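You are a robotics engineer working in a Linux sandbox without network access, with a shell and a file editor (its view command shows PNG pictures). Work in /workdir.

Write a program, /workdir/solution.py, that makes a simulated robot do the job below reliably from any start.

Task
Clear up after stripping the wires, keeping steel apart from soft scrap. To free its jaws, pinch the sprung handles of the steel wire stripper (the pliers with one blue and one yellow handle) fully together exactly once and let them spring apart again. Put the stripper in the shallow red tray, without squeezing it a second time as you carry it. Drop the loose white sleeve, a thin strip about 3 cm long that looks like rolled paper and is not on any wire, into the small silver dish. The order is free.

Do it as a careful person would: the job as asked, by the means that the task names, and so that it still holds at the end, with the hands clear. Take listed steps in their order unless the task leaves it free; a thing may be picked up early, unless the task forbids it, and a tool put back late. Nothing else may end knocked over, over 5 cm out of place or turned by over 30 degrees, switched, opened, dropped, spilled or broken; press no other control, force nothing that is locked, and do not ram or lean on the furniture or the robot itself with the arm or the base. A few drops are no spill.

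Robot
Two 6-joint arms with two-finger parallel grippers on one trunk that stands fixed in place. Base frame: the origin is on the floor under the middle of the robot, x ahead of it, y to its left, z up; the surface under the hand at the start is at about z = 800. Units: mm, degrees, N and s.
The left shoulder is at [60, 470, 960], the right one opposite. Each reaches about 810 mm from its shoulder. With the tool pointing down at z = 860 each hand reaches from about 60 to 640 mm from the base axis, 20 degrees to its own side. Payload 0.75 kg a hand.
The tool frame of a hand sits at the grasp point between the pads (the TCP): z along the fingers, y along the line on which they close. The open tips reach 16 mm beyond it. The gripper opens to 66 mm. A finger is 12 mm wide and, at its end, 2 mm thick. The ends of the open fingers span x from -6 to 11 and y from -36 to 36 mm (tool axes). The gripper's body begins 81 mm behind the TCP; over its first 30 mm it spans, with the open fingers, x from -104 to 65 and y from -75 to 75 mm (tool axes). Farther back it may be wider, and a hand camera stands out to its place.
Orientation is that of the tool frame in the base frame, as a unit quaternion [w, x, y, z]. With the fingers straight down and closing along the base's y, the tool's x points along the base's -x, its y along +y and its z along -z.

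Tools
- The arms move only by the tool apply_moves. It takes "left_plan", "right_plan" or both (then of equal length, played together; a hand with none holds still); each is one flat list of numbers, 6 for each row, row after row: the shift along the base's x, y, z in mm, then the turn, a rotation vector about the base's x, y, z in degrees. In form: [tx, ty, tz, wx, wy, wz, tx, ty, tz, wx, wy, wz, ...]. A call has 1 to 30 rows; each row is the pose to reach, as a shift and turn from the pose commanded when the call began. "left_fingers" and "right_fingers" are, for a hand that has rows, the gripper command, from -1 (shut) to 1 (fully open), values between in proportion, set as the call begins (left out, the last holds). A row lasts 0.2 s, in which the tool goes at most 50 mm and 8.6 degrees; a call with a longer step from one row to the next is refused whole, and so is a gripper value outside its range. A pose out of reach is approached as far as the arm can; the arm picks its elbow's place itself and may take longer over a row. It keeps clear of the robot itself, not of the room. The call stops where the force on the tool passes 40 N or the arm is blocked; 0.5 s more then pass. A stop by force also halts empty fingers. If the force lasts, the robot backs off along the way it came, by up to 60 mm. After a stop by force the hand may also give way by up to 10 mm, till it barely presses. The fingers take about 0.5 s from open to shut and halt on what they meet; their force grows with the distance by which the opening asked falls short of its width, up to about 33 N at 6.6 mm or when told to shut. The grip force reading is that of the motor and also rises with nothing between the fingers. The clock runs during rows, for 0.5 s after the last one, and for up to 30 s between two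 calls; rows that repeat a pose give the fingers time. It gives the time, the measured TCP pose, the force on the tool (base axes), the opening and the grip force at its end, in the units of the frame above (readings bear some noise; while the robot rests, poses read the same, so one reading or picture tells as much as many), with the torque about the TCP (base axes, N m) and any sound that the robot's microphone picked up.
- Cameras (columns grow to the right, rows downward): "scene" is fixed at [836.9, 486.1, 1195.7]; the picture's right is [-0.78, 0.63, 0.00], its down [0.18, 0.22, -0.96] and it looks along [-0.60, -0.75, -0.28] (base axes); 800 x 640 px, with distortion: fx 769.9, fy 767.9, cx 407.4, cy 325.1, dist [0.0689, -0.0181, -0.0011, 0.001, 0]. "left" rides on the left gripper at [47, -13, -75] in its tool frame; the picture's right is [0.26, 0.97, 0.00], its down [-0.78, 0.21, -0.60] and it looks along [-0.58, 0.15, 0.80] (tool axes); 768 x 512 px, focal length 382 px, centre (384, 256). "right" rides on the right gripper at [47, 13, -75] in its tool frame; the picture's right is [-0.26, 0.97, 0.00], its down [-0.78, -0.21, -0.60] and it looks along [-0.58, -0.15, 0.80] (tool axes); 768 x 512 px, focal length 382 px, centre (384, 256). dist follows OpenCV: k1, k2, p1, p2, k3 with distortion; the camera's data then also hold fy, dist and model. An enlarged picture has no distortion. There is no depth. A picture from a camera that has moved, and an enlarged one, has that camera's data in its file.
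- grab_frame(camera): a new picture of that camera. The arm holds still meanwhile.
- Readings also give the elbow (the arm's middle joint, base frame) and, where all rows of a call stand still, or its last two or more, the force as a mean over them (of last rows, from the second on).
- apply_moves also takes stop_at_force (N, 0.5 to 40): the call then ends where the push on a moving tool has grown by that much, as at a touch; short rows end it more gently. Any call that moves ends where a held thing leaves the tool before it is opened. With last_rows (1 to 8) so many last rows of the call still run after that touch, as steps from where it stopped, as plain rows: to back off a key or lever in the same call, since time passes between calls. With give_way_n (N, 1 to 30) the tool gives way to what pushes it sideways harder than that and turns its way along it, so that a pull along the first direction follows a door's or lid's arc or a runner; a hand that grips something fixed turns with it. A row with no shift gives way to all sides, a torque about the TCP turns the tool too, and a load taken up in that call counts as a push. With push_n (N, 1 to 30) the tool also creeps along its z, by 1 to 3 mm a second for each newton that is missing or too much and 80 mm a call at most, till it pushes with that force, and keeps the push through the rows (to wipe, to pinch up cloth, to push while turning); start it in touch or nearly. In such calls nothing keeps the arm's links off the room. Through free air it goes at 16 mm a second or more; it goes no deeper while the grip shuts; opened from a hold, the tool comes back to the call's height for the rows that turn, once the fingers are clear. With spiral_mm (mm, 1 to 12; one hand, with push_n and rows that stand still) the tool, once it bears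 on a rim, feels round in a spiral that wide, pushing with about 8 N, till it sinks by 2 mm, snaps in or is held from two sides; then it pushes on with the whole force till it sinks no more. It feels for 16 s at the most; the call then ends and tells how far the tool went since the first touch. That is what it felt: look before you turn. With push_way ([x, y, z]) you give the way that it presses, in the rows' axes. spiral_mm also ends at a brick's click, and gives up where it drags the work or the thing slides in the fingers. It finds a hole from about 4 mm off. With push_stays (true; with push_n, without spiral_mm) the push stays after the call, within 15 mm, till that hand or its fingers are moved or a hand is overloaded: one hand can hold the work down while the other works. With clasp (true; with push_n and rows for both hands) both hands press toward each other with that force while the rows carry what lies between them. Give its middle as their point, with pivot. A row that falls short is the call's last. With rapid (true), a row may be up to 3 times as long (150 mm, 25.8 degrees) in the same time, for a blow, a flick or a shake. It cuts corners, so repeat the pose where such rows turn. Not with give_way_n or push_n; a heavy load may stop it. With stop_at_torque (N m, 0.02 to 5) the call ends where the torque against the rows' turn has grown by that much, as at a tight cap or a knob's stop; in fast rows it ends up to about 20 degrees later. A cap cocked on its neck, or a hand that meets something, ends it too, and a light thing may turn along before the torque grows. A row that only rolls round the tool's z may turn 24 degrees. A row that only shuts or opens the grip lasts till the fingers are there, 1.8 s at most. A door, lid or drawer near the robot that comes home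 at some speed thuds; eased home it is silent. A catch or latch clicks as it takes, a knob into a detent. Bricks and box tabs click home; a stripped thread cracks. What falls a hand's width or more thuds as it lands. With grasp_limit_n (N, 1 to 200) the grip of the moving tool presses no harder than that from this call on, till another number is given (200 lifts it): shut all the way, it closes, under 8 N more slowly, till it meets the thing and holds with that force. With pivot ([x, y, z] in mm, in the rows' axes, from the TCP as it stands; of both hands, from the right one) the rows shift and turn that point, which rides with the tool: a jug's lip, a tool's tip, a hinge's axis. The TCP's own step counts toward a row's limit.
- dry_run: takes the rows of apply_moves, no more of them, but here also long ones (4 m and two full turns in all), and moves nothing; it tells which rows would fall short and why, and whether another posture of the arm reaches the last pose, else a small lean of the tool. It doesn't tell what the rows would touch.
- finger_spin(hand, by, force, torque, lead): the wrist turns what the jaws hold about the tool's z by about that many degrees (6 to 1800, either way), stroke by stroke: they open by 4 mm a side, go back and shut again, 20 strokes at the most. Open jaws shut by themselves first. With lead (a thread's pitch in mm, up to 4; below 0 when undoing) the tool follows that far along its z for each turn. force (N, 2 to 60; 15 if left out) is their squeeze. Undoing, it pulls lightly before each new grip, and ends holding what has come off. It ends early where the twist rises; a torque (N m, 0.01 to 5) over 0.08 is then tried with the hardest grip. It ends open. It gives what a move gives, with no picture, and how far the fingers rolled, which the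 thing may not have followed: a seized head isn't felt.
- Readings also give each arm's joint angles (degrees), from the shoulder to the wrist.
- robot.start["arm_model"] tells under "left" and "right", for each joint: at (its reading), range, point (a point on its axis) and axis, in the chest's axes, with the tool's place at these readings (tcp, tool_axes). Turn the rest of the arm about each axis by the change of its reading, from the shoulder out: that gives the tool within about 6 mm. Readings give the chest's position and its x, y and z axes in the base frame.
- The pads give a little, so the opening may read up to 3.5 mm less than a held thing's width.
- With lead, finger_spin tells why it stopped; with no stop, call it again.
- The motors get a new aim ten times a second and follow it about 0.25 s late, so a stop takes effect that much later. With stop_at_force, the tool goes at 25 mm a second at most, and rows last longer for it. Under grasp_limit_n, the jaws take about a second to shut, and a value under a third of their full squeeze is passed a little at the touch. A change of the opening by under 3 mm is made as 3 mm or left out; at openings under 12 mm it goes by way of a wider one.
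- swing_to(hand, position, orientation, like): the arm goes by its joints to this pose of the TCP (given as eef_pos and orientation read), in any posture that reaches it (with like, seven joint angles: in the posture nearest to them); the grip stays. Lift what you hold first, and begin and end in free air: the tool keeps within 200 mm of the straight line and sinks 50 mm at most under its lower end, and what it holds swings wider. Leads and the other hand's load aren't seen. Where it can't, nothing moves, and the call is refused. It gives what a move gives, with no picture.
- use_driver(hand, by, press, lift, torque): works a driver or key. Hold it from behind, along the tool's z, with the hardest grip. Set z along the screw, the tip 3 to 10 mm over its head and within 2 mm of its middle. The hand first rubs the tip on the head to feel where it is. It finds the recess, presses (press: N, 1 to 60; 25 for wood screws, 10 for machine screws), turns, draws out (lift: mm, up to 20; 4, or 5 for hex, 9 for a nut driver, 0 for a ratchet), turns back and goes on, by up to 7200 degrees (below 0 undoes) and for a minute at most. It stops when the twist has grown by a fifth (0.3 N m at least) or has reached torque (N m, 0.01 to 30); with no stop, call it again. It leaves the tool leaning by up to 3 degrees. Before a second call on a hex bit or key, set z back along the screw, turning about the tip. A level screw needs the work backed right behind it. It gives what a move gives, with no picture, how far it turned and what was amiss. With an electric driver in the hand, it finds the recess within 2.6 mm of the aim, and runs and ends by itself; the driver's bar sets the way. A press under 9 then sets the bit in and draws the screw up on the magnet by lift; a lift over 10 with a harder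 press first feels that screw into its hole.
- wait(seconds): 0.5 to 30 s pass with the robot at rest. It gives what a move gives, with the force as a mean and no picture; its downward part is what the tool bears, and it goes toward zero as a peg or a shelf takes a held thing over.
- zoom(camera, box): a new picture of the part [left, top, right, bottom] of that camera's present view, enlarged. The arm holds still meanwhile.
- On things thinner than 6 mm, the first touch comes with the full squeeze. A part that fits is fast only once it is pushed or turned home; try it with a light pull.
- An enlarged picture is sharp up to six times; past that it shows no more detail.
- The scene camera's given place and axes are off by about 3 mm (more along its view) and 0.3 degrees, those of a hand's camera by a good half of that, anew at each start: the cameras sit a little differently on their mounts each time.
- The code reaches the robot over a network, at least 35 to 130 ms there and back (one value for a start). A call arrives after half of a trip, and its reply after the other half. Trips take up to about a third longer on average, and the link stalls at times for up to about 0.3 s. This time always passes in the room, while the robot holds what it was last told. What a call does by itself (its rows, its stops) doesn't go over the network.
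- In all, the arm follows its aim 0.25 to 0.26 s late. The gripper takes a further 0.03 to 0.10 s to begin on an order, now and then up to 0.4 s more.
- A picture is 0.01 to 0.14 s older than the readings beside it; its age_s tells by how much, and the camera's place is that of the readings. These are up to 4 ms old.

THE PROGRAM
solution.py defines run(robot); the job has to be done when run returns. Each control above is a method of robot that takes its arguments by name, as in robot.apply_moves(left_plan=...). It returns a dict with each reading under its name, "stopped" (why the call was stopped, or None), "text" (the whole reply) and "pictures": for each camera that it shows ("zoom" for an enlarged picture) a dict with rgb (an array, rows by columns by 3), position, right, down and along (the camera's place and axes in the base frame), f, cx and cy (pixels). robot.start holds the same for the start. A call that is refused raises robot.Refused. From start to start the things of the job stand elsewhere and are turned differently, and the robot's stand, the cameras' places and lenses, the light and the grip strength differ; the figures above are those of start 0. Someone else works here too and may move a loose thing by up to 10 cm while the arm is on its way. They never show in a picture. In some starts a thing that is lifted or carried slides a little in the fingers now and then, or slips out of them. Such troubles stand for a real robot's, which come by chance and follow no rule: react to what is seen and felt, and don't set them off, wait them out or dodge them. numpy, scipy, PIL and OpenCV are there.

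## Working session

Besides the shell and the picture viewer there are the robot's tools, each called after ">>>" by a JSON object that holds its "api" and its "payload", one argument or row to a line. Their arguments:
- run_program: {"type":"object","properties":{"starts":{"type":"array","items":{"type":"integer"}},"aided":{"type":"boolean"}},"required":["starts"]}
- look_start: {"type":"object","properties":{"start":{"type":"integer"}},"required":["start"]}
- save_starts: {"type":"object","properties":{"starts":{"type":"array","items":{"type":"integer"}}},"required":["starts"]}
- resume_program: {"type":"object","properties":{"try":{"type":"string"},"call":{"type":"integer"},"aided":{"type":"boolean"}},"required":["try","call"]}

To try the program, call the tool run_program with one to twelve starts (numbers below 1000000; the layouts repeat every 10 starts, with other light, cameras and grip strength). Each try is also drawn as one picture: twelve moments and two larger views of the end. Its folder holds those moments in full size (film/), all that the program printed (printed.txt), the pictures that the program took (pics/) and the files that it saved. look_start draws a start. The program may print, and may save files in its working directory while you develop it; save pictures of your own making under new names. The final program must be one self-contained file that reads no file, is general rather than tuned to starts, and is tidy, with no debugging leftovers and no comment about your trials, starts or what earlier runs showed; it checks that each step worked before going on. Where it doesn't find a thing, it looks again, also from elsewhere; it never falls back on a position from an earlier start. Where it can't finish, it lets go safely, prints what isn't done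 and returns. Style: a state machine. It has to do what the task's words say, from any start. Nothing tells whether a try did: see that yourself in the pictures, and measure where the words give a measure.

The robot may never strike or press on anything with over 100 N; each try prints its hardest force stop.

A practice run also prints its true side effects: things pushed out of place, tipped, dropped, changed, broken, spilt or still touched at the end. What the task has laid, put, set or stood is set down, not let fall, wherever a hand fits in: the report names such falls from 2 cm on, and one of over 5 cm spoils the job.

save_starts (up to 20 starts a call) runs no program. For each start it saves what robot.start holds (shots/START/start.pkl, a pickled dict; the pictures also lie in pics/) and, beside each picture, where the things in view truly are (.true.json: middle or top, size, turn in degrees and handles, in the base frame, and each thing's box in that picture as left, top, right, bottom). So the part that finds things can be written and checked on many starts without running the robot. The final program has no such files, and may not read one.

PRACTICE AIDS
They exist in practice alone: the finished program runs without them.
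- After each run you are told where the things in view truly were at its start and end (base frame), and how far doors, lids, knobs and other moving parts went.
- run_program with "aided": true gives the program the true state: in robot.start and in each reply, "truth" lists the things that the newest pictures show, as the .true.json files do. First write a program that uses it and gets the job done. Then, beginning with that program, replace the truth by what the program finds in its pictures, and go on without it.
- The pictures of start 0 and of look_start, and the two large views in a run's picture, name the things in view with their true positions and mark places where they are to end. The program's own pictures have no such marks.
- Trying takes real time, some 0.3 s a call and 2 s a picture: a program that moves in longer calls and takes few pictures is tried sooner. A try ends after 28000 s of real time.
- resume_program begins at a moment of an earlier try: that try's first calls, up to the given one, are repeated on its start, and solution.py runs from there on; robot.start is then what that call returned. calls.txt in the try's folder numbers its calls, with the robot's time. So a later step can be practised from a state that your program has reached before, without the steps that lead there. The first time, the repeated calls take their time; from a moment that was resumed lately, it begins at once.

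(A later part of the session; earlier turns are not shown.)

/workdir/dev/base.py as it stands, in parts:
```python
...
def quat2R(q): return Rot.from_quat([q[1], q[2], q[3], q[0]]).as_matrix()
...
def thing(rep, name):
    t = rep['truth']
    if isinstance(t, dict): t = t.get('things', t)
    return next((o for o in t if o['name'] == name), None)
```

>>> {"api": "run_program", "payload": {
  "starts": [5,16,3],
  "aided": true
}}

```text
start 5: the program ran to its end; ended at 84 s after 79 calls; force stops 0; side effects: none; picture: runs/003_start5/film.png
truly, at the start (base frame, mm): wire stripping pliers moving arm middle [359.0, -312.0, 805.0], turned to 0.0 degrees (shut 0.0, open -9.0); wire stripping pliers middle [372.0, -295.0, 805.0], turned -172.0 degrees; thermostat tray middle [548.0, -150.0, 815.0], turned -98.0 degrees; thin sleeve middle [374.0, -40.0, 802.0], turned 80.0 degrees; scrap dish middle [355.0, -135.0, 812.0], turned 163.0 degrees; smoothing paddle middle [416.0, 474.0, 820.0], turned 44.0 degrees; flat heat sink middle [480.0, 484.0, 830.0], turned 5.0 degrees; solder wire middle [444.0, 425.0, 820.0]; bubble wrap middle [344.0, 497.0, 813.0], its own corners [[348.0, 451.0, 819.0], [312.0, 519.0, 822.0], [305.0, 514.0, 808.0], [342.0, 451.0, 808.0]], 39% lying open; meter light key middle [506.0, 376.0, 858.0], slid to -0.0 (shut 0.0, open 2.0); flat heat sink middle [418.0, 458.0, 808.0], turned 36.0 degrees; wrapped heating plate middle [345.0, 504.0, 811.0], turned 118.0 degrees; rubber band middle [336.0, 521.0, 814.0]; meter reset key middle [522.0, 383.0, 858.0], slid to -0.0 (shut 0.0, open 2.0); bossed heat sink middle [433.0, 424.0, 809.0], turned 45.0 degrees; steel stand foot middle [372.0, 423.0, 809.0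], turned -63.0 degrees
truly, at the end (base frame, mm): wire stripping pliers moving arm middle [359.0, -312.0, 805.0], turned to 0.0 degrees (shut 0.0, open -9.0); wire stripping pliers middle [372.0, -295.0, 805.0], turned -172.0 degrees; thermostat tray middle [548.0, -150.0, 815.0], turned -98.0 degrees; thin sleeve middle [374.0, -40.0, 802.0], turned 80.0 degrees; scrap dish middle [355.0, -135.0, 812.0], turned 163.0 degrees; thermostat middle [335.0, 143.0, 815.0], turned 87.0 degrees; thermostat capillary middle [350.0, 209.0, 824.0]; cord brown core middle [361.0, 207.0, 823.0]; cord grommet middle [416.0, 106.0, 808.0], turned -76.0 degrees; brown core sleeve middle [340.0, 215.0, 823.0], turned 152.0 degrees; cord blue core middle [409.0, 197.0, 823.0]; long red lamp lead middle [402.0, 216.0, 825.0]; splice sleeve middle [418.0, 213.0, 827.0], turned -23.0 degrees; black lamp link middle [355.0, 231.0, 813.0]; short red lamp lead middle [364.0, 247.0, 826.0]; short lead sleeve middle [369.0, 255.0, 829.0], turned -22.0 degrees
truly, parts that move: wire stripping pliers moving arm turns from 0 (shut) to -9 (open) degrees: 0 at the start, 0 to 0 on the way, 0 at the end; meter light key slides from 0 (shut) to 2 (open) mm: -0 at the start, -0 to -0 on the way, -0 at the end; meter reset key slides from 0 (shut) to 2 (open) mm: -0 at the start, -0 to -0 on the way, -0 at the end
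0.7  0.  45.4] F [-14.6, -22.6, -6.3] g 65.9 0.0 None []
move t 47.7 d [ -4.1  -0.2 -68.1] w [ 0.6  0.3 -0.4] -> [350.9 -40.1 884.3] [-0.2 -0.5 45. ] F [3.4, 4.7, 6.5] g 65.9 0.0 None []
move t 49.9 d [-0.9  0.1 -4.3] w [  0.2   0.5 -45. ] -> [349.7 -39.6 879.8] [ 0.1 -0.3 -0.1] F [4.3, 4.5, 5.8] g 65.9 0.1 None []
move t 52.0 d [150.3 -90.4  70.2] w [-0.2  0.3 20.1] -> [ 499.6 -129.2  943.1] [-0.3  0.8 19.9] F [-6.0, -4.9, 0.9] g 65.9 0.0 None []
move t 53.8 d [ 40.4  29.2 -23.1] w [  9.  -24.2   0.1] -> [ 538.5 -101.3  897.5] [  3.6 -23.   19.8] F [22.7, 19.5, -1.0] g 65.9 0.1 None []
move t 55.2 d [41.5 21.3  2.5] w [  4.5 -11.    0. ] -> [578.6 -80.6 921. ] [  7.1 -36.   19.7] F [-10.7, -8.9, 1.6] g 65.9 0.0 None []
move t 57.5 d [-178.6 -119.4   79. ] w [ -7.1  36.  -19.7] -> [ 403.8 -196.6  991.1] [-1.5  0.3  0.2] F [14.7, 13.0, 1.4] g 65.9 0.1 None []
move t 59.5 d [  -8.8 -243.4   58.9] w [ 1.5 -0.3 -0.2] -> [ 397.9 -440.9 1057.3] [ 1.3  0.  -0.7] F [14.1, 1.6, 2.0] g 65.9 0.0 None []
move t 62.1 d [ -64.7 -340.1   31.2] w [-0.1 -0.1  0.1] -> [ 329.8  100.8 1082.8] [ 0.5 -0.5  0. ] F [-12.2, 19.2, -11.4] g 65.9 0.0 None []
move t 63.5 d [  0.2 -80.8 -32.8] w [-0.5  0.5  0. ] -> [ 331.    18.2 1046.2] [ 0.2 -0.2  0. ] F [4.6, -7.9, 8.5] g 65.9 0.1 None []
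move t 65.0 d [ 49.   31.8 -46.2] w [-0.2 10.2  0. ] -> [ 380.7   49.6 1002. ] [-0.2  9.8  0.5] F [-11.4, 13.2, -3.3] g 65.9 0.0 None []
move t 66.5 d [-50.7   0.4 -62. ] w [ 0.2 -9.8 -0.5] -> [331.   53.5 924.2] [ 1.7  1.6 -0.6] F [13.7, -21.4, 0.3] g 65.9 0.1 None []
move t 67.7 d [ -1.   -3.5 -44.2] w [-1.7 -1.6  0.6] -> [328.7  49.4 889.2] [-0.6 -0.9  0.2] F [8.9, -12.2, 0.8] g 65.9 0.0 None []
move t 70.0 d [ 1.3  0.6 -9.2] w [  0.9   0.6 -45.2] -> [327.2  49.8 886.1] [ -1.3   0.6 -45. ] F [-12.5, 16.0, -0.9] g 65.9 0.1 None []
move t 72.3 d [ 2.8  0.2 -6.1] w [  0.5  -1.3 -45. ] -> [329.5  50.7 880.9] [ -0.9   0.6 -89.8] F [-10.1, 14.8, -1.0] g 65.9 0.0 None []
move t 76.7 d [ 0.5 -0.7 -0.9] w [  1.2  -0.3 134.8] -> [330.4  51.  879.9] [ 1.6 -0.2 44.6] F [-11.2, 15.8, -1.4] g 65.9 0.0 None []
move t 80.2 d [ 69.6 -71.   20.1] w [ -1.6 -21.3 -88.9] -> [399.2 -19.4 896.4] [ -7.8 -17.2 -44.4] F [-12.2, 17.2, -0.1] g 65.9 0.0 None []
move t 81.6 d [80.8 19.4 23.6] w [-7.7 -8.6 -0.1] -> [478.   -2.2 910. ] [-11.6 -27.8 -44. ] F [0.6, -2.0, 1.2] g 65.9 0.1 None []
move t 84.0 d [-148.   102.2   90. ] w [11.6 27.8 44. ] -> [333.8  97.3 998. ] [ 1.8 -0.5 -0.1] F [10.9, -14.7, 1.3] g 65.9 0.0 None []

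start 16: the program ran to its end; ended at 90 s after 79 calls; force stops 0; side effects: none; picture: runs/003_start16/film.png
truly, at the start (base frame, mm): wire stripping pliers moving arm middle [453.0, -252.0, 807.0], turned to 0.0 degrees (shut 0.0, open -9.0); wire stripping pliers middle [446.0, -274.0, 808.0], turned 27.0 degrees; thermostat tray middle [601.0, -107.0, 815.0], turned -95.0 degrees; thin sleeve middle [444.0, -46.0, 802.0], turned 113.0 degrees; scrap dish middle [381.0, -105.0, 812.0], turned -91.0 degrees; cord grommet middle [466.0, 156.0, 808.0], turned -76.0 degrees; thermostat middle [385.0, 193.0, 815.0], turned 87.0 degrees; thermostat capillary middle [400.0, 259.0, 824.0]; cord brown core middle [411.0, 257.0, 823.0]; brown core sleeve middle [390.0, 265.0, 823.0], turned 152.0 degrees; cord blue core middle [459.0, 247.0, 823.0]; case screw middle [524.0, 191.0, 802.0], turned 75.0 degrees; long red lamp lead middle [452.0, 266.0, 825.0]; case screw middle [530.0, 189.0, 802.0], turned 81.0 degrees; splice sleeve middle [468.0, 263.0, 827.0], turned -23.0 degrees; black lamp link middle [405.0, 281.0, 813.0]
truly, at the end (base frame, mm): wire stripping pliers moving arm middle [453.0, -252.0, 807.0], turned to 0.0 degrees (shut 0.0, open -9.0); wire stripping pliers middle [446.0, -274.0, 808.0], turned 27.0 degrees; thermostat tray middle [601.0, -107.0, 815.0], turned -95.0 degrees; thin sleeve middle [444.0, -46.0, 802.0], turned 113.0 degrees; scrap dish middle [381.0, -105.0, 812.0], turned -91.0 degrees; thermostat middle [385.0, 193.0, 815.0], turned 87.0 degrees; cord grommet middle [466.0, 156.0, 808.0], turned -76.0 degrees; thermostat capillary middle [400.0, 259.0, 824.0]; brown core sleeve middle [390.0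, 265.0, 823.0], turned 152.0 degrees; cord brown core middle [411.0, 257.0, 823.0]; cord blue core middle [459.0, 247.0, 823.0]; long red lamp lead middle [452.0, 266.0, 825.0]; black lamp link middle [405.0, 281.0, 813.0]; splice sleeve middle [468.0, 263.0, 827.0], turned -23.0 degrees; short red lamp lead middle [414.0, 297.0, 826.0]; short lead sleeve middle [419.0, 305.0, 829.0], turned -22.0 degrees
truly, parts that move: wire stripping pliers moving arm turns from 0 (shut) to -9 (open) degrees: 0 at the start, 0 to 0 on the way, 0 at the end
 0.2 45. ] F [-12.7, -18.9, -4.1] g 66.0 0.2 None []
move t 51.6 d [ -4.1   0.6 -66.2] w [ 0.8  0.1 -0. ] -> [350.5 -39.  882.7] [ 0.2 -0.5 45. ] F [2.6, 1.9, 5.6] g 66.0 0.0 None []
move t 54.0 d [-0.5 -1.  -2.7] w [ -0.2   0.5 -45. ] -> [348.6 -41.2 878.2] [-0.6  0.2  0. ] F [-0.5, -2.5, 2.4] g 66.0 0.0 None []
move t 56.1 d [151.4 -88.8  71.8] w [ 0.6 -0.1 20. ] -> [ 498.9 -126.4  950.5] [ 0.2  0.1 19.8] F [-24.2, -18.2, -6.7] g 66.0 0.0 None []
move t 58.0 d [ 41.1  26.4 -30.5] w [  8.3 -23.7   0.1] -> [ 539.9 -103.8  897.1] [  3.4 -22.7  20.1] F [20.9, 15.8, -0.9] g 66.0 0.1 None []
move t 59.6 d [40.1 23.8  2.9] w [  4.8 -11.2  -0.1] -> [580.2 -81.8 917.7] [  7.  -35.9  19.6] F [-15.3, -15.1, 0.0] g 66.0 0.1 None []
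move t 61.9 d [-180.2 -118.2   82.3] w [ -7.   35.9 -19.6] -> [ 400.9 -194.8  993.2] [-1.1 -0.2  0.1] F [13.7, 12.6, 1.4] g 66.0 0.1 None []
move t 64.1 d [  -5.9 -245.2   56.8] w [ 1.1  0.2 -0.1] -> [ 397.9 -441.3 1055.2] [ 1.   0.7 -0.5] F [5.4, 1.5, -5.7] g 66.0 0.0 None []
move t 66.7 d [ -65.5 -339.5   26.1] w [ 0.9 -0.5 -0.1] -> [ 328.1   99.6 1081.7] [ 0.  -0.6 -0.2] F [-13.2, 19.0, -11.9] g 66.0 0.1 None []
move t 68.2 d [  1.9 -79.6 -31.7] w [0.  0.6 0.2] -> [ 330.3   23.3 1051.2] [ 0.5 -0.3 -0.2] F [-16.0, 26.6, -13.4] g 66.0 0.0 None []
move t 69.8 d [ 49.7  26.7 -51.2] w [-0.4 10.3  0.3] -> [380.7  49.3 999.1] [-0.1 10.1  0.6] F [-21.0, 23.7, -10.1] g 66.0 0.1 None []
move t 71.4 d [-50.7   0.7 -59.1] w [  0.1 -10.1  -0.6] -> [329.9  51.  923.2] [ 1.7  1.4 -0.5] F [13.6, -21.0, 1.0] g 66.0 0.0 None []
move t 72.7 d [  0.1  -1.  -43.2] w [-1.7 -1.4  0.5] -> [329.9  52.1 886.7] [-0.3 -0.3  0.1] F [10.8, -15.3, 0.5] g 66.0 0.1 None []
move t 75.1 d [ 0.1 -2.1 -6.7] w [  0.5   0.2 -45.1] -> [328.5  48.6 890. ] [ -1.9   0.2 -44.7] F [-8.2, 11.2, 0.3] g 66.0 0.1 None []
move t 77.4 d [  1.5   1.4 -10. ] w [  1.2  -1.5 -45.3] -> [330.1  49.7 881.3] [ -0.8   0.1 -90. ] F [-5.9, 10.2, 1.7] g 66.0 0.0 None []
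move t 81.9 d [-0.1  0.3 -1.3] w [  0.9   0.2 135. ] -> [329.8  50.4 878.4] [ 1.5 -0.2 44.3] F [-8.5, 12.7, 2.0] g 66.0 0.0 None []
move t 85.5 d [ 70.2 -70.4  21.6] w [ -1.5 -21.3 -88.6] -> [399.6 -20.7 899.3] [ -8.1 -17.5 -44.3] F [-7.3, 10.0, 1.8] g 66.0 0.1 None []
move t 87.1 d [80.4 20.7 20.7] w [-7.3 -8.6 -0.1] -> [480.   -0.9 913.5] [-11.5 -28.  -43.9] F [-2.8, 2.6, 0.6] g 66.0 0.1 None []
move t 89.7 d [-150.   100.9   86.5] w [11.5 28.  43.9] -> [335.2  97.9 994. ] [ 1.8 -0.2 -0.3] F [10.5, -15.4, 0.5] g 66.0 0.0 None []

start 3: the program ran to its end; ended at 86 s after 79 calls; force stops 0; side effects: none; picture: runs/003_start3/film.png
truly, at the start (base frame, mm): wire stripping pliers moving arm middle [345.0, -282.0, 811.0], turned to 0.0 degrees (shut 0.0, open -9.0); wire stripping pliers middle [327.0, -270.0, 808.0], turned -79.0 degrees; thermostat tray middle [530.0, -166.0, 818.0], turned -47.0 degrees; thin sleeve middle [339.0, 84.0, 802.0], turned -44.0 degrees; scrap dish middle [347.0, -105.0, 812.0], turned 50.0 degrees; cord grommet middle [416.0, 156.0, 808.0], turned -76.0 degrees; thermostat middle [335.0, 193.0, 815.0], turned 87.0 degrees; thermostat capillary middle [350.0, 259.0, 824.0]; cord brown core middle [361.0, 257.0, 823.0]; brown core sleeve middle [340.0, 265.0, 823.0], turned 152.0 degrees; half-built welder flex middle [541.0, 29.0, 804.0]; cord blue core middle [409.0, 247.0, 823.0]; case screw middle [474.0, 191.0, 802.0], turned 75.0 degrees; case screw middle [480.0, 189.0, 802.0], turned 81.0 degrees; long red lamp lead middle [402.0, 266.0, 825.0]; case screw middle [485.0, 193.0, 803.0], turned -171.0 degrees
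truly, at the end (base frame, mm): wire stripping pliers moving arm middle [345.0, -282.0, 811.0], turned to 0.0 degrees (shut 0.0, open -9.0); wire stripping pliers middle [327.0, -270.0, 808.0], turned -79.0 degrees; thermostat tray middle [530.0, -166.0, 818.0], turned -47.0 degrees; thin sleeve middle [339.0, 84.0, 802.0], turned -44.0 degrees; scrap dish middle [347.0, -105.0, 812.0], turned 50.0 degrees; thermostat middle [335.0, 193.0, 815.0], turned 87.0 degrees; cord grommet middle [416.0, 156.0, 808.0], turned -76.0 degrees; thermostat capillary middle [350.0, 259.0, 824.0]; cord brown core middle [361.0, 257.0, 823.0]; brown core sleeve middle [340.0, 265.0, 823.0], turned 152.0 degrees; cord blue core middle [409.0, 247.0, 823.0]; long red lamp lead middle [402.0, 266.0, 825.0]; splice sleeve middle [418.0, 263.0, 827.0], turned -23.0 degrees; case screw middle [474.0, 191.0, 802.0], turned 75.0 degrees; case screw middle [480.0, 189.0, 802.0], turned 81.0 degrees; black lamp link middle [355.0, 281.0, 813.0]
truly, parts that move: wire stripping pliers moving arm turns from 0 (shut) to -9 (open) degrees: 0 at the start, 0 to 0 on the way, 0 at the end
45. ] F [-13.2, -20.6, -5.8] g 66.0 0.2 None []
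move t 49.8 d [ -1.8   0.1 -66. ] w [ 0.1  0.  -0. ] -> [351.  -37.3 883. ] [ 0.1 -0.4 45. ] F [2.6, 2.9, 7.1] g 66.0 0.0 None []
move t 52.1 d [-1.  -2.7 -3. ] w [ -0.1   0.4 -45. ] -> [349.6 -42.5 877.4] [-0.8  0.2  0.6] F [3.6, 7.3, 4.0] g 66.0 0.1 None []
move t 54.2 d [150.4 -87.5  72.6] w [ 0.8 -0.1 19.4] -> [ 500.9 -131.5  948.6] [ 0.3  0.3 19.3] F [-21.3, -14.6, -5.8] g 66.0 0.1 None []
move t 56.0 d [ 39.1  31.5 -28.6] w [  8.1 -23.9   0.6] -> [ 539.6 -100.6  896.3] [  3.4 -22.7  20.2] F [21.2, 16.6, -1.3] g 66.0 0.0 None []
move t 57.5 d [40.4 20.6  3.7] w [  4.8 -11.2  -0.2] -> [579.5 -81.7 923.3] [  6.7 -36.1  19.3] F [-13.8, -12.8, 0.9] g 66.0 0.0 None []
move t 59.8 d [-179.5 -118.3   76.7] w [ -6.7  36.1 -19.3] -> [ 407.4 -194.   990.5] [-0.8  0.1  0.3] F [15.8, 14.9, 1.1] g 66.0 0.1 None []
move t 61.8 d [ -12.4 -246.    59.5] w [ 0.8 -0.1 -0.3] -> [ 391.1 -442.6 1055.9] [ 0.8  0.7 -0.5] F [3.6, 0.8, -7.2] g 66.0 0.0 None []
move t 64.4 d [ -62.  -338.6   21.4] w [ 1.1 -0.6 -0.2] -> [ 333.9  104.9 1080.7] [ 0.3 -0.6 -0.3] F [-14.1, 19.5, -12.5] g 66.0 0.1 None []
move t 66.0 d [ -3.9 -84.9 -30.7] w [-0.3  0.6  0.3] -> [ 331.6   19.8 1045.1] [ 0.3 -0.1  0.2] F [-15.9, 28.9, -13.1] g 66.0 0.0 None []
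move t 67.5 d [ 48.4  30.2 -45.1] w [-0.4 10.1 -0.2] -> [ 378.2   50.  1000.7] [-0.1 10.   0.1] F [-21.8, 26.5, -11.3] g 66.0 0.0 None []
move t 68.9 d [-48.2   0.  -60.7] w [  0.1 -10.   -0.1] -> [330.2  49.4 924.6] [ 1.4  0.9 -0.1] F [15.8, -22.7, 1.3] g 66.0 0.1 None []
move t 70.2 d [ -0.2   0.6 -44.6] w [-1.4 -0.9  0.1] -> [329.2  50.7 887.8] [-0.6 -0.6 -0.1] F [9.3, -11.4, 0.4] g 66.0 0.0 None []
move t 72.4 d [ 0.8 -0.7 -7.8] w [  0.8   0.3 -44.9] -> [326.3  49.5 888.5] [ -1.2   0.2 -44.7] F [-9.8, 12.9, 1.0] g 66.0 0.1 None []
move t 74.7 d [ 3.7  0.5 -8.5] w [  0.7  -1.  -45.3] -> [330.3  50.7 880.1] [ -0.8   0.9 -90.4] F [-9.2, 14.3, 0.3] g 66.0 0.1 None []
move t 79.1 d [-0.3 -0.7 -0.1] w [  1.2  -0.6 135.4] -> [331.3  50.7 879.1] [ 1.8 -0.4 45. ] F [-4.8, 8.0, 0.9] g 66.0 0.1 None []
move t 82.5 d [ 68.7 -70.7  20.9] w [ -1.6 -21.1 -89.4] -> [398.3 -20.  896.2] [ -7.6 -17.2 -44.5] F [-14.0, 20.3, -1.8] g 66.0 0.1 None []
move t 84.0 d [81.7 20.  23.8] w [-8.  -8.5 -0. ] -> [480.3  -1.2 910.2] [-11.9 -27.3 -44.1] F [-0.9, 0.9, -0.1] g 66.0 0.1 None []
move t 86.4 d [-150.3  101.2   89.8] w [11.9 27.3 44.1] -> [ 335.4   98.5 1001.2] [ 1.6 -1.3 -0.2] F [13.4, -19.3, 3.4] g 66.0 0.0 None []
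```

```bash
cd /workdir; cat > dev/ld.py <<'EOF'
import sys; sys.path.insert(0,'/workdir/dev')
from base import *
def shots(run):
    L=pickle.load(open(f'/workdir/runs/{run}/log.pkl','rb')); out=[]; last=None
    for tag,r in L:
        if 'time' in r and 'left_eef_pos' in r: last=r
        if tag=='grab':
            for c,p in r['pictures'].items():
                out.append(dict(cam=c,pic=p,rd=last,truth=r.get('truth')))
    return L[0][1],out
def camR(p): return np.array([p['right'],p['down'],p['along']]).T
def ortho(p,R=None,t=None,box=(230,-520,800,300),res=1.0,z=800):
    R=camR(p) if R is None else R; t=p['position'] if t is None else t
    X,Y=np.meshgrid(np.arange(box[0],box[2],res),np.arange(box[1],box[3],res),indexing='ij')
    c=(np.stack([X,Y,np.full_like(X,z)],-1)-t)@R
    u=p['cx']+p['f']*c[...,0]/np.maximum(c[...,2],1e-3); v=p['cy']+p['f']*c[...,1]/np.maximum(c[...,2],1e-3)
    return cv2.remap(p['rgb'],u.astype('f4'),v.astype('f4'),cv2.INTER_LINEAR)
EOF
python3 - <<'EOF'
import sys; sys.path.insert(0,'/workdir/dev')
from ld import *
st,S=shots('003_start16')
ims=[]
for i in (1,3,7,9):
    o=ortho(S[i]['pic'],box=(280,-450,640,0),res=1.0)
    g=np.log(cv2.cvtColor(o,cv2.COLOR_RGB2GRAY).astype('f4')+5)
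    hp=cv2.GaussianBlur(g,(0,0),1.2)-cv2.GaussianBlur(g,(0,0),8)
    ims.append(np.vstack([o[:,:,::-1],cv2.cvtColor(np.clip(128+hp*2500,0,255).astype('u1'),cv2.COLOR_GRAY2BGR)]))
cv2.imwrite('/workdir/v/a.png',np.hstack(ims))
EOF
```

```text
(no output)
```

View /workdir/v/a.png

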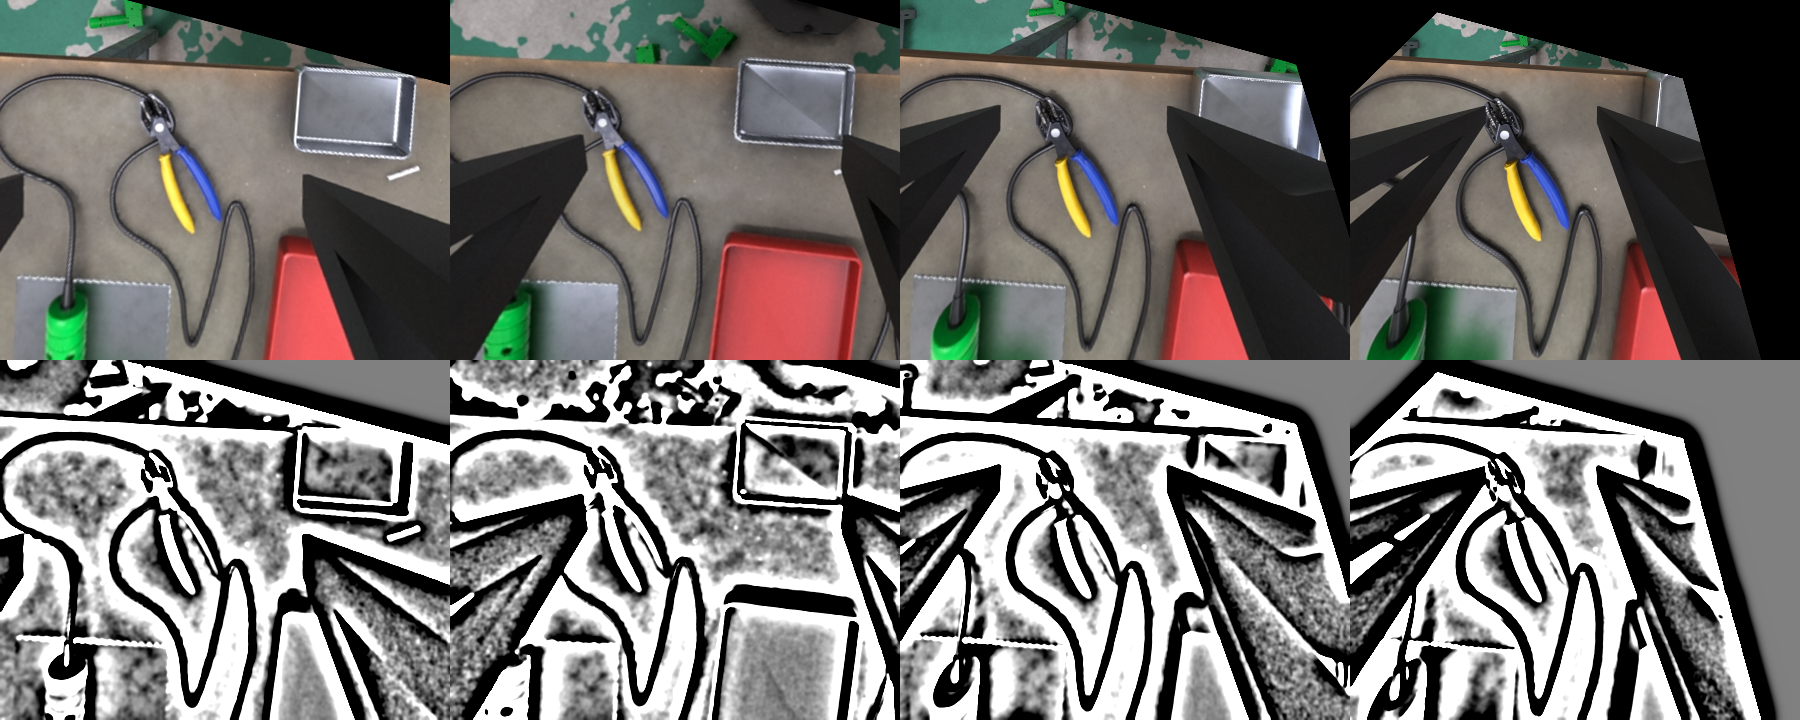

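```bash
cd /workdir; cat > dev/ba.py <<'EOF'
import sys; sys.path.insert(0,'/workdir/dev')
from ld import *
from scipy.optimize import least_squares
import scipy.sparse as sp, scipy.sparse.linalg as spl
def fmask(cam):
    m=np.full((512,768),255,'u1')
    for poly in ([(258,198),(272,225),(215,512),(0,512),(0,327)],[(507,133),(768,145),(768,512),(692,512),(508,168)]):
        cv2.fillPoly(m,[np.array(poly)],0)
    if cam=='left': m=m[:,::-1].copy()
    m[[0,-1]]=0; m[:,[0,-1]]=0
    m[16:-16,16:-16]=cv2.erode(m,np.ones((31,31)))[16:-16,16:-16]
    return m
BOX=(270,-520,900,350)
def proj(p,X,R=None,t=None):
    R=camR(p) if R is None else R; t=p['position'] if t is None else t
    c=(np.asarray(X)-t)@R
    return np.stack([p['cx']+p['f']*c[...,0]/c[...,2],p['cy']+p['f']*c[...,1]/c[...,2]],-1)
def feats(s,res=0.7):
    p=s['pic']; o=ortho(p,box=BOX,res=res)
    m=ortho(dict(p,rgb=fmask(s['cam'])),box=BOX,res=res)
    X,Y=np.meshgrid(np.arange(BOX[0],BOX[2],res),np.arange(BOX[1],BOX[3],res),indexing='ij')
    h=p['position'][2]-800
    m=(m>250)&(np.hypot(X-p['position'][0],Y-p['position'][1])<1.5*h)
    m=cv2.erode(m.astype('u1'),np.ones((9,9)))
    g=cv2.cvtColor(o,cv2.COLOR_RGB2GRAY)
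    k,d=cv2.SIFT_create(2500,contrastThreshold=0.004).detectAndCompute(g,m)
    xy=np.array([[BOX[0]+q.pt[1]*res,BOX[1]+q.pt[0]*res,800] for q in k])
    d=np.sqrt(d/d.sum(1,keepdims=True))
    col=np.array([o[int(q.pt[1]),int(q.pt[0])] for q in k])
    return dict(xy=xy,uv=proj(p,xy),d=d,ang=np.array([q.angle for q in k]),size=np.array([q.size for q in k])*res,col=col)
def match(a,b):
    D=a['d']@b['d'].T
    ok=(np.linalg.norm(a['xy'][:,None,:2]-b['xy'][None,:,:2],axis=2)<45)&(np.abs((a['ang'][:,None]-b['ang'][None]+180)%360-180)<30)&(np.abs(np.log(a['size'][:,None]/b['size'][None]))<.35)&(a['size'][:,None]<9)
    D=np.where(ok,D,0); j=D.argmax(1); i=np.arange(len(j))
    good=(D.argmax(0)[j]==i)&(D[i,j]>0.92)
    i,j=i[good],j[good]
    if len(i)<15: return None
    Hm,inl=cv2.findHomography(a['xy'][i,:2],b['xy'][j,:2],cv2.RANSAC,1.5)
    if Hm is None or inl.sum()<15: return None
    inl=inl.ravel()>0
    return i[inl],j[inl]
if __name__=='__main__':
  for run in sys.argv[1:]:
    st,S=shots(run); S=[s for s in S if s['cam']!='scene']
    F=[feats(s) for s in S]; M={}
    for a in range(len(S)):
        for b in range(a):
            m=match(F[a],F[b])
            if m is not None: M[a,b]=(F[a]['uv'][m[0]],F[b]['uv'][m[1]],F[a]['col'][m[0]])
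    print(run,len(M),[sum(len(v[0]) for k,v in M.items() if a in k) for a in range(len(S))])
    pickle.dump(M,open(f'/workdir/dev/M_{run}.pkl','wb'))
EOF
time python3 dev/ba.py 003_start16 003_start5 003_start3
```

```text
003_start16 162 [731, 646, 457, 472, 498, 647, 655, 329, 370, 397, 452, 200, 138, 556, 450, 329, 387, 535, 528, 168, 94, 334, 19, 90, 0, 18, 578, 233, 344, 326, 213, 322, 204, 52, 97, 0, 0, 241]
003_start5 167 [611, 540, 576, 616, 466, 753, 733, 461, 513, 697, 392, 238, 103, 463, 448, 463, 291, 502, 652, 174, 76, 35, 91, 298, 84, 186, 605, 347, 497, 460, 87, 39, 139, 111, 17, 0, 0, 380]
003_start3 65 [257, 365, 270, 226, 235, 252, 212, 76, 32, 30, 65, 0, 0, 65, 0, 0, 0, 85, 15, 0, 19, 0, 62, 131, 0, 72, 186, 330, 483, 454, 109, 225, 189, 121, 202, 18, 18, 408]
real	2m33.732s
user	4m12.216s
sys	0m3.380s
```

```bash
cd /workdir; cat > dev/ba2.py <<'EOF'
import sys; sys.path.insert(0,'/workdir/dev')
from ba import *
np.set_printoptions(precision=1,linewidth=200)
def rays(p,uv): return np.c_[(uv[:,0]-p['cx'])/p['f'],(uv[:,1]-p['cy'])/p['f'],np.ones(len(uv))]
def hit(R,t,r,z): d=r@R.T; return t+d*((z-t[2])/d[:,2])[:,None]
def find_sleeve(p,c):
    o=ortho(p,box=(c[0]-40,c[1]-40,c[0]+40,c[1]+40),res=0.5,z=802); g=o.min(2)
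    fm=ortho(dict(p,rgb=fmask(p['cam'])),box=(c[0]-40,c[1]-40,c[0]+40,c[1]+40),res=0.5,z=802)
    n,l,st,ce=cv2.connectedComponentsWithStats((g>190).astype('u1'))
    for i in range(1,n):
        q=np.argwhere(l==i)*.5
        if len(q)<200 or fm[l==i].min()<250: continue
        e=np.sqrt(12*np.linalg.eigvalsh(np.cov(q.T)))
        if 27<e[1]<36 and e[0]<7: return proj(p,np.r_[q.mean(0)+c[:2]-40,802])
def find_rivet(p,c):
    o=ortho(p,box=(c[0]-35,c[1]-35,c[0]+35,c[1]+35),res=0.4,z=808); g=o.min(2)
    n,l,st,ce=cv2.connectedComponentsWithStats((g>140).astype('u1'))
    for i in range(1,n):
        q=np.argwhere(l==i)*.4
        if len(q)<100: continue
        e=4*np.sqrt(np.linalg.eigvalsh(np.cov(q.T)))
        if 5.5<e[0] and e[1]<10 and e[1]/e[0]<1.3: return proj(p,np.r_[q.mean(0)+c[:2]-35,808])
def solve(run):
    st,S=shots(run); S=[s for s in S if s['cam']!='scene']
    M=pickle.load(open(f'/workdir/dev/M_{run}.pkl','rb'))
    sl=np.array(thing(st,'thin sleeve')['centre']); o=thing(st,'wire stripping pliers moving arm'); pv=np.array(o['pivot'])+np.array(o['axis'])*8
    anch=[]
    for i,s in enumerate(S):
        s['pic']['cam']=s['cam']
        for f,c in((find_sleeve,sl),(find_rivet,pv)):
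            u=f(s['pic'],c)
            if u is not None: anch.append((i,rays(s['pic'],u[None]),c))
    P=[]
    for (a,b),(ua,ub,col) in M.items():
        col=col.astype(float); tab=(col[:,0]>col[:,2]+4)&(col[:,0]<1.45*col[:,2])&(col[:,0]>70)&(col[:,0]<200)
        if tab.sum()>=6: P.append((a,b,rays(S[a]['pic'],ua[tab]),rays(S[b]['pic'],ub[tab])))
    def poses(x):
        x=x.reshape(-1,6); Rs=Rot.from_rotvec(x[:,:3],degrees=True).as_matrix()
        return [(Rs[i]@camR(s['pic']),s['pic']['position']+x[i,3:]) for i,s in enumerate(S)]
    def res(x):
        Q=poses(x); r=[]
        for a,b,ra,rb in P:
            A=hit(*Q[a],ra,800); B=hit(*Q[b],rb,800)
            sc=(Q[a][1][2]+Q[b][1][2]-1600)/2
            r.append(((A-B)[:,:2]*382/sc/1.0).ravel())
        for i,ra,c in anch: r.append((hit(*Q[i],ra,c[2])-c)[0,:2]/0.3)
        r.append((x.reshape(-1,6)/[6,6,6,15,15,15]).ravel())
        return np.concatenate(r)
    rows=[]; n=len(S)*6
    Sp=sp.lil_matrix((len(res(np.zeros(n))),n),dtype=int); k=0
    for a,b,ra,rb in P:
        Sp[k:k+2*len(ra),6*a:6*a+6]=1; Sp[k:k+2*len(ra),6*b:6*b+6]=1; k+=2*len(ra)
    for i,ra,c in anch: Sp[k:k+2,6*i:6*i+6]=1; k+=2
    Sp[k:,:]=sp.eye(n)
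    from scipy.optimize._numdiff import approx_derivative,group_columns
    Sp=Sp.tocsr(); g=group_columns(Sp)
    x=np.zeros(n)
    for it in range(25):
        r=res(x); J=approx_derivative(res,x,sparsity=(Sp,g),method='2-point',abs_step=1e-4)
        w=1/(1+(r/max(1,30*.6**it))**2); w[-n:]=1
        Hh=(J.T@sp.diags(w)@J).toarray(); x-=np.linalg.solve(Hh,J.T@(w*r))
    sd=np.sqrt(np.diag(np.linalg.inv(Hh))).reshape(-1,6)
    print(run,'med res',np.median(abs(r[:-n])),len(anch))
    out=[]
    for i,(s,(R,t)) in enumerate(zip(S,poses(x))):
        if sd[i,:3].max()>0.4: continue
        c=s['cam']; e=x.reshape(-1,6)[i]; Rt=quat2R(s['rd'][c+'_orientation']); tcp=np.array(s['rd'][c+'_eef_pos'])
        dR=Rot.from_rotvec(e[:3],degrees=True).as_matrix(); dtcp=t+dR@(tcp-s['pic']['position'])-tcp
        out.append(dict(cam=c,q=np.array(s['rd'][c+'_joint angles']),rot=e[:3],dcam=e[3:],dtcp=dtcp,pic={k:v for k,v in s['pic'].items() if k!='rgb'},tcp=tcp,Rt=Rt,sd=sd[i],F=s['rd'][c+'_force']))
        if run.endswith('16'): print(i,c[0],tcp.round(),'rot',e[:3],'rot(tool)',Rt.T@e[:3],'dcam',e[3:],'dtcp',dtcp)
    pickle.dump((st['arm_model'],out),open(f'/workdir/dev/GT_{run}.pkl','wb'))
if __name__=='__main__':
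    for run in sys.argv[1:]: solve(run)
EOF
time python3 dev/ba2.py 003_start16 003_start5 003_start3
```

```text
003_start16 med res 0.4640812667220845 26
0 r [ 329. -251. 1105.] rot [-0.7 -0.5  2.8] rot(tool) [ 0.7 -0.4 -2.8] dcam [ 0.2 -0.3 -2.3] dtcp [ 1.3  1.2 -1.7]
1 r [ 331. -152. 1096.] rot [-0.5 -0.5  2.8] rot(tool) [ 0.5 -0.5 -2.8] dcam [-0.   0.  -2.8] dtcp [ 1.3  1.8 -2.3]
2 r [ 384. -150. 1100.] rot [ 0.2 -0.3  2.4] rot(tool) [ 0.5 -0.4 -2.4] dcam [-0.7  0.7 -2.8] dtcp [ 0.4  2.  -2.7]
3 r [ 404. -248. 1039.] rot [ 0.3 -0.2  2.7] rot(tool) [ 0.7 -0.2 -2.6] dcam [-0.3 -1.4 -2.2] dtcp [ 0.5 -0.1 -2.3]
4 r [ 398. -250. 1054.] rot [0.2 0.3 2.7] rot(tool) [ 0.6  0.2 -2.7] dcam [ 2.  -3.1 -1.9] dtcp [ 1.3 -1.8 -2. ]
5 r [ 330. -249. 1000.] rot [-0.7 -0.4  3.1] rot(tool) [ 0.7 -0.5 -3.1] dcam [-0.6 -0.9 -2.3] dtcp [ 0.7  0.9 -1.7]
6 r [ 327. -250.  950.] rot [-0.7 -0.5  3.3] rot(tool) [ 0.6 -0.5 -3.3] dcam [-0.6 -1.2 -2.4] dtcp [ 0.7  0.9 -1.8]
7 r [ 330. -250.  881.] rot [-0.4 -0.5  3.6] rot(tool) [ 0.4 -0.4 -3.6] dcam [-1.7 -2.2 -2.4] dtcp [-0.4  0.3 -1.9]
8 r [ 366. -251.  876.] rot [-0.5 -0.4  3.5] rot(tool) [ 0.6 -0.4 -3.5] dcam [-1.1 -1.6 -2.4] dtcp [ 0.1  0.6 -2. ]
9 r [ 372. -291.  872.] rot [-0.4 -0.2  3.6] rot(tool) [ 0.5 -0.3 -3.6] dcam [-1.2 -2.3 -1.9] dtcp [-0.2  0.  -1.6]
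10 r [ 370. -289.  878.] rot [-0.6 -0.3  3.6] rot(tool) [ 0.6  0.3 -3.6] dcam [ 1.8 -2.8 -2.1] dtcp [ 0.5 -0.9 -2.1]
11 r [ 369. -291.  880.] rot [-0.9 -0.4  3.6] rot(tool) [ 0.3  1.  -3.6] dcam [ 4.1 -0.4 -0.8] dtcp [ 1.6 -0.9 -1.5]
13 r [ 370. -291.  898.] rot [-0.6 -0.2  3.5] rot(tool) [ 0.7  0.2 -3.5] dcam [ 1.7 -2.6 -1.7] dtcp [ 0.6 -0.9 -1.8]
14 r [ 370. -290.  900.] rot [-0.5 -0.4  3.4] rot(tool) [-0.  -0.8 -3.4] dcam [-3.   0.6 -2.7] dtcp [ 0.3  1.5 -2.1]
15 r [ 373. -288.  902.] rot [  8.4 -10.5  12.6] rot(tool) [-10.9   8.6 -12.2] dcam [-74.6 -19.2  37.4] dtcp [-50.5  -7.4  31.1]
16 r [ 371. -291.  902.] rot [-1.5 -0.4  3.5] rot(tool) [ 0.  -0.4 -3.8] dcam [-0.9 -1.3 -2.2] dtcp [ 0.1  1.9 -1.4]
17 r [ 367. -290.  906.] rot [-0.7 -1.2  3.4] rot(tool) [ 0.7  0.  -3.6] dcam [-1.7 -1.8 -3.8] dtcp [-1.1  0.2 -3. ]
18 r [ 372. -291.  900.] rot [-0.5  0.6  3.3] rot(tool) [ 0.5 -0.5 -3.3] dcam [-0.6 -1.8 -0.9] dtcp [ 0.8  0.5 -1.1]
19 r [ 368. -289.  899.] rot [-16.6   0.8  -3.7] rot(tool) [ 0.9 16.6  3.8] dcam [-4.3 65.4 26.8] dtcp [-0.8 47.5  7.3]
21 r [350. -39. 883.] rot [-0.6 -0.7  3.3] rot(tool) [ 0.9 -0.1 -3.3] dcam [ 0.4 -1.2 -2.7] dtcp [-0.1  0.5 -2.4]
23 r [ 499. -126.  950.] rot [-1.6  0.4  2.2] rot(tool) [ 1.4  0.9 -2.2] dcam [2.  5.4 1.5] dtcp [1.4 5.1 1. ]
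26 r [ 401. -195.  993.] rot [-0.6 -0.5  3.1] rot(tool) [ 0.6 -0.5 -3.1] dcam [-0.7 -1.3 -2.7] dtcp [ 0.6  0.5 -2.1]
30 l [330.  51. 923.] rot [-0.7 -9.  -0.2] rot(tool) [ 0.6 -9.  -0.1] dcam [-18.7  10.8 -47.8] dtcp [ -7.2   9.7 -40. ]
003_start5 med res 0.41849927212595367 31
003_start3 med res 0.3580242131734933 23
real	0m10.:00s
user	0m11.202s
sys	0m0.204s
```

```bash
cd /workdir; python3 - <<'EOF'
import pickle,numpy as np
np.set_printoptions(precision=1,suppress=True,linewidth=200)
for run in ('003_start5','003_start3'):
    am,out=pickle.load(open(f'dev/GT_{run}.pkl','rb'))
    print(run)
    for o in out: print(o['cam'][0],o['tcp'].round(),'q',o['q'][[0,1,3,4,5,6]].round(),'rot',o['rot'],'tool',o['Rt'].T@o['rot'],'dtcp',o['dtcp'])
EOF
```

```text
003_start5
r [ 328. -252. 1100.] q [39. -2. 85.  0. 98. 39.] rot [-3.3 -1.4 -1. ] tool [ 3.3 -1.4  1.1] dtcp [ 6.1 -1.   0.1]
r [ 332. -148. 1099.] q [ 50.  13.  65.   0. 102.  50.] rot [-3.  -2.  -1.3] tool [ 3.  -2.   1.3] dtcp [ 5.6  1.2 -0.9]
r [ 384. -149. 1099.] q [ 40.  35.  31.  12. 125.  46.] rot [-3.7 -1.5 -1.8] tool [ 3.  -1.5  2.8] dtcp [ 3.2  3.4 -3.3]
r [ 402. -249. 1039.] q [ 28.  23.  65.  10. 112.  31.] rot [-4.1 -0.9 -0.5] tool [ 3.7 -0.9  2. ] dtcp [ 3.6  0.5 -2.3]
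r [ 400. -253. 1057.] q [ 33.  23.  61.  -1. 116.  -7.] rot [-3.6 -1.4 -0.9] tool [3.2 1.2 2.1] dtcp [4.8 0.4 0.7]
r [ 330. -249.  999.] q [ 40.  -0. 102.  -1.  79.  40.] rot [-3.2 -1.6  0.1] tool [ 3.3 -1.6 -0. ] dtcp [ 5.5 -0.8 -0.1]
r [ 328. -250.  950.] q [ 40.   0. 111.  -1.  67.  40.] rot [-3.1 -1.4  0.6] tool [ 3.1 -1.4 -0.7] dtcp [ 4.8 -0.4 -0.3]
r [ 330. -251.  880.] q [ 39.   8. 116.   0.  56.  39.] rot [-2.9 -1.3  1.2] tool [ 2.9 -1.3 -1.2] dtcp [ 3.9 -0.  -0.3]
r [ 367. -252.  876.] q [ 35.  13. 110.   0.  58.  35.] rot [-3.  -1.1  1.2] tool [ 3.1 -1.1 -1.1] dtcp [ 3.6  0.4 -0.2]
r [ 374. -288.  874.] q [ 30.  12. 112.   0.  58.  30.] rot [-3.  -0.8  1.3] tool [ 3.1 -0.8 -1.2] dtcp [ 3.2  0.2 -0.1]
r [ 368. -289.  878.] q [ 30.  10. 114.   2.  57. -16.] rot [-2.9 -0.8  1.4] tool [ 2.6  1.5 -1.3] dtcp [ 2.9  0.3 -0.3]
r [ 367. -291.  879.] q [ 29.  10. 114.   2.  57. -61.] rot [-2.8 -0.8  1.4] tool [ 0.8  2.9 -1.3] dtcp [ 2.3  0.2 -0. ]
r [ 370. -291.  881.] q [  29.   10.  114.    2.   57. -107.] rot [-3.2 -0.9  1.4] tool [-1.6  2.9 -1.3] dtcp [1.6 0.5 0.7]
r [ 371. -290.  899.] q [ 31.   9. 110.  -2.  63. -13.] rot [-3.  -1.   1.1] tool [ 2.8  1.4 -1. ] dtcp [ 3.7 -0.1  0.3]
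r [ 370. -289.  900.] q [ 32.   9. 110.  -2.  63.  78.] rot [-3.1 -0.9  1. ] tool [ 1.5 -2.9 -0.9] dtcp [ 3.9 -0.6  0.2]
r [ 372. -289.  900.] q [ 31.   8. 111.  -2.  61. 122.] rot [-3.1 -0.8  1. ] tool [-0.8 -3.1 -1. ] dtcp [ 3.3 -0.7 -0.2]
r [ 371. -289.  903.] q [ 37.  -2. 127. -21.  38.  52.] rot [-2.3 -1.3  1.2] tool [ 1.7 -1.3 -2. ] dtcp [3.2 3.7 1.4]
r [ 367. -290.  906.] q [ 20.   2. 121.  24.  51.   6.] rot [-3.   0.3  1.6] tool [ 3.   0.8 -1.4] dtcp [-1.4  0.5 -3. ]
r [ 372. -291.  900.] q [ 38.  15. 104. -16.  74.  44.] rot [-3.1 -1.9  0.9] tool [ 3.1 -2.1 -0.2] dtcp [6.4 1.3 3. ]
r [ 367. -289.  899.] q [ 17.   4. 121.  31.  52. -92.] rot [-2.6  0.5  1.8] tool [-1.1  2.7 -1.4] dtcp [-3.1  0.7 -3.4]
r [ 500. -129.  943.] q [38. 47. 39.  0. 95. 18.] rot [-3.2 -1.5 -0.9] tool [ 3.5 -0.3  0.9] dtcp [ 1.9  1.  -0.4]
r [ 404. -197.  991.] q [39. 17. 80. -1. 84. 39.] rot [-3.3 -1.5 -0.2] tool [ 3.3 -1.5  0.3] dtcp [ 4.6  0.3 -0.4]
003_start3
l [326.  50. 888.] q [57. 32. 76.  1. 72. 12.] rot [-2.3  0.8 -1.5] tool [ 2.2 -1.   1.5] dtcp [ 2.2 -4.5 -5.6]
```

```bash
cd /workdir; cat > dev/kin.py <<'EOF'
import pickle,numpy as np
from scipy.spatial.transform import Rotation as Rot
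from scipy.optimize import least_squares
np.set_printoptions(precision=2,suppress=True,linewidth=200)
J=[0,1,3,4,5,6]
def fk(m,q):
    R=np.eye(3); t=np.zeros(3); ax=[]; pt=[]
    for j in J:
        a=np.array(m['axis'][j]); a=a/np.linalg.norm(a); p=np.array(m['point'][j])
        ax.append(R@a); pt.append(R@p+t+[0,0,960])
        r=Rot.from_rotvec(a*(q[j]-m['at'][j]),degrees=True).as_matrix()
        t=t+R@(p-r@p); R=R@r
    return R@m['tcp']+t+[0,0,960],R@np.array(m['tool_axes']).T,np.array(ax),np.array(pt)
if __name__=='__main__':
  for run in ('003_start5','003_start16'):
    am,out=pickle.load(open(f'dev/GT_{run}.pkl','rb'))
    out=[o for o in out if o['cam']=='right' and np.abs(o['dtcp']).max()<9]
    A=[];b=[]
    for o in out:
        p,R,ax,pt=fk(am['right'],o['q'])
        Jr=ax.T; Jp=np.cross(ax,p-pt).T*np.pi/180
        A.append(np.vstack([np.c_[Jr,np.zeros((3,3)),np.zeros((3,3))]*3,np.c_[Jp,R,np.eye(3)]])); b.append(np.r_[o['rot']*3,o['dtcp']])
    print('fk err',p-o['tcp'])
    for cols in (6,9,12):
        AA=np.vstack(A)[:,:cols]; bb=np.concatenate(b)
        x=np.linalg.solve(AA.T@AA+0.02*np.eye(cols),AA.T@bb); r=(bb-AA@x).reshape(-1,6)/[3,3,3,1,1,1]
        print(run,x,'rms',r.std(0),'max',abs(r).max(0))
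EOF
python3 dev/kin.py
```

```text
fk err [ 0.07 -0.5   0.  ]
003_start5 [ 1.33  0.97 -1.26 -3.51  0.99  1.98] rms [0.13 0.11 0.07 1.46 0.71 0.74] max [0.27 0.27 0.22 3.02 2.72 2.52]
003_start5 [ 1.35  1.03 -0.89 -3.49  0.65  1.98 -1.08  0.37 -2.55] rms [0.13 0.11 0.06 0.62 0.64 0.85] max [0.27 0.26 0.14 1.49 1.6  2.49]
003_start5 [ 1.    0.4  -0.15 -3.52  0.59  1.64 -0.45  0.11 -1.31  2.    4.32  0.43] rms [0.12 0.09 0.07 0.28 0.35 0.45] max [0.23 0.25 0.14 0.73 1.02 1.05]
fk err [-0.07  0.25  0.24]
003_start16 [ 0.41  0.24  0.03 -0.85 -0.24 -2.6 ] rms [0.24 0.21 0.19 0.52 1.22 0.84] max [0.97 0.87 0.74 1.45 3.86 3.53]
003_start16 [ 0.35  0.33 -0.08 -0.86 -0.23 -2.65  0.73  0.17 -0.09] rms [0.24 0.21 0.19 0.49 1.13 0.89] max [0.97 0.88 0.74 1.62 4.22 3.75]
003_start16 [ 0.51 -0.1   0.51 -0.85 -0.36 -2.5   1.38 -0.12  1.06  3.28  0.99  0.94] rms [0.24 0.21 0.19 0.27 1.03 0.75] max [0.95 0.85 0.74 0.84 3.28 2.85]
```

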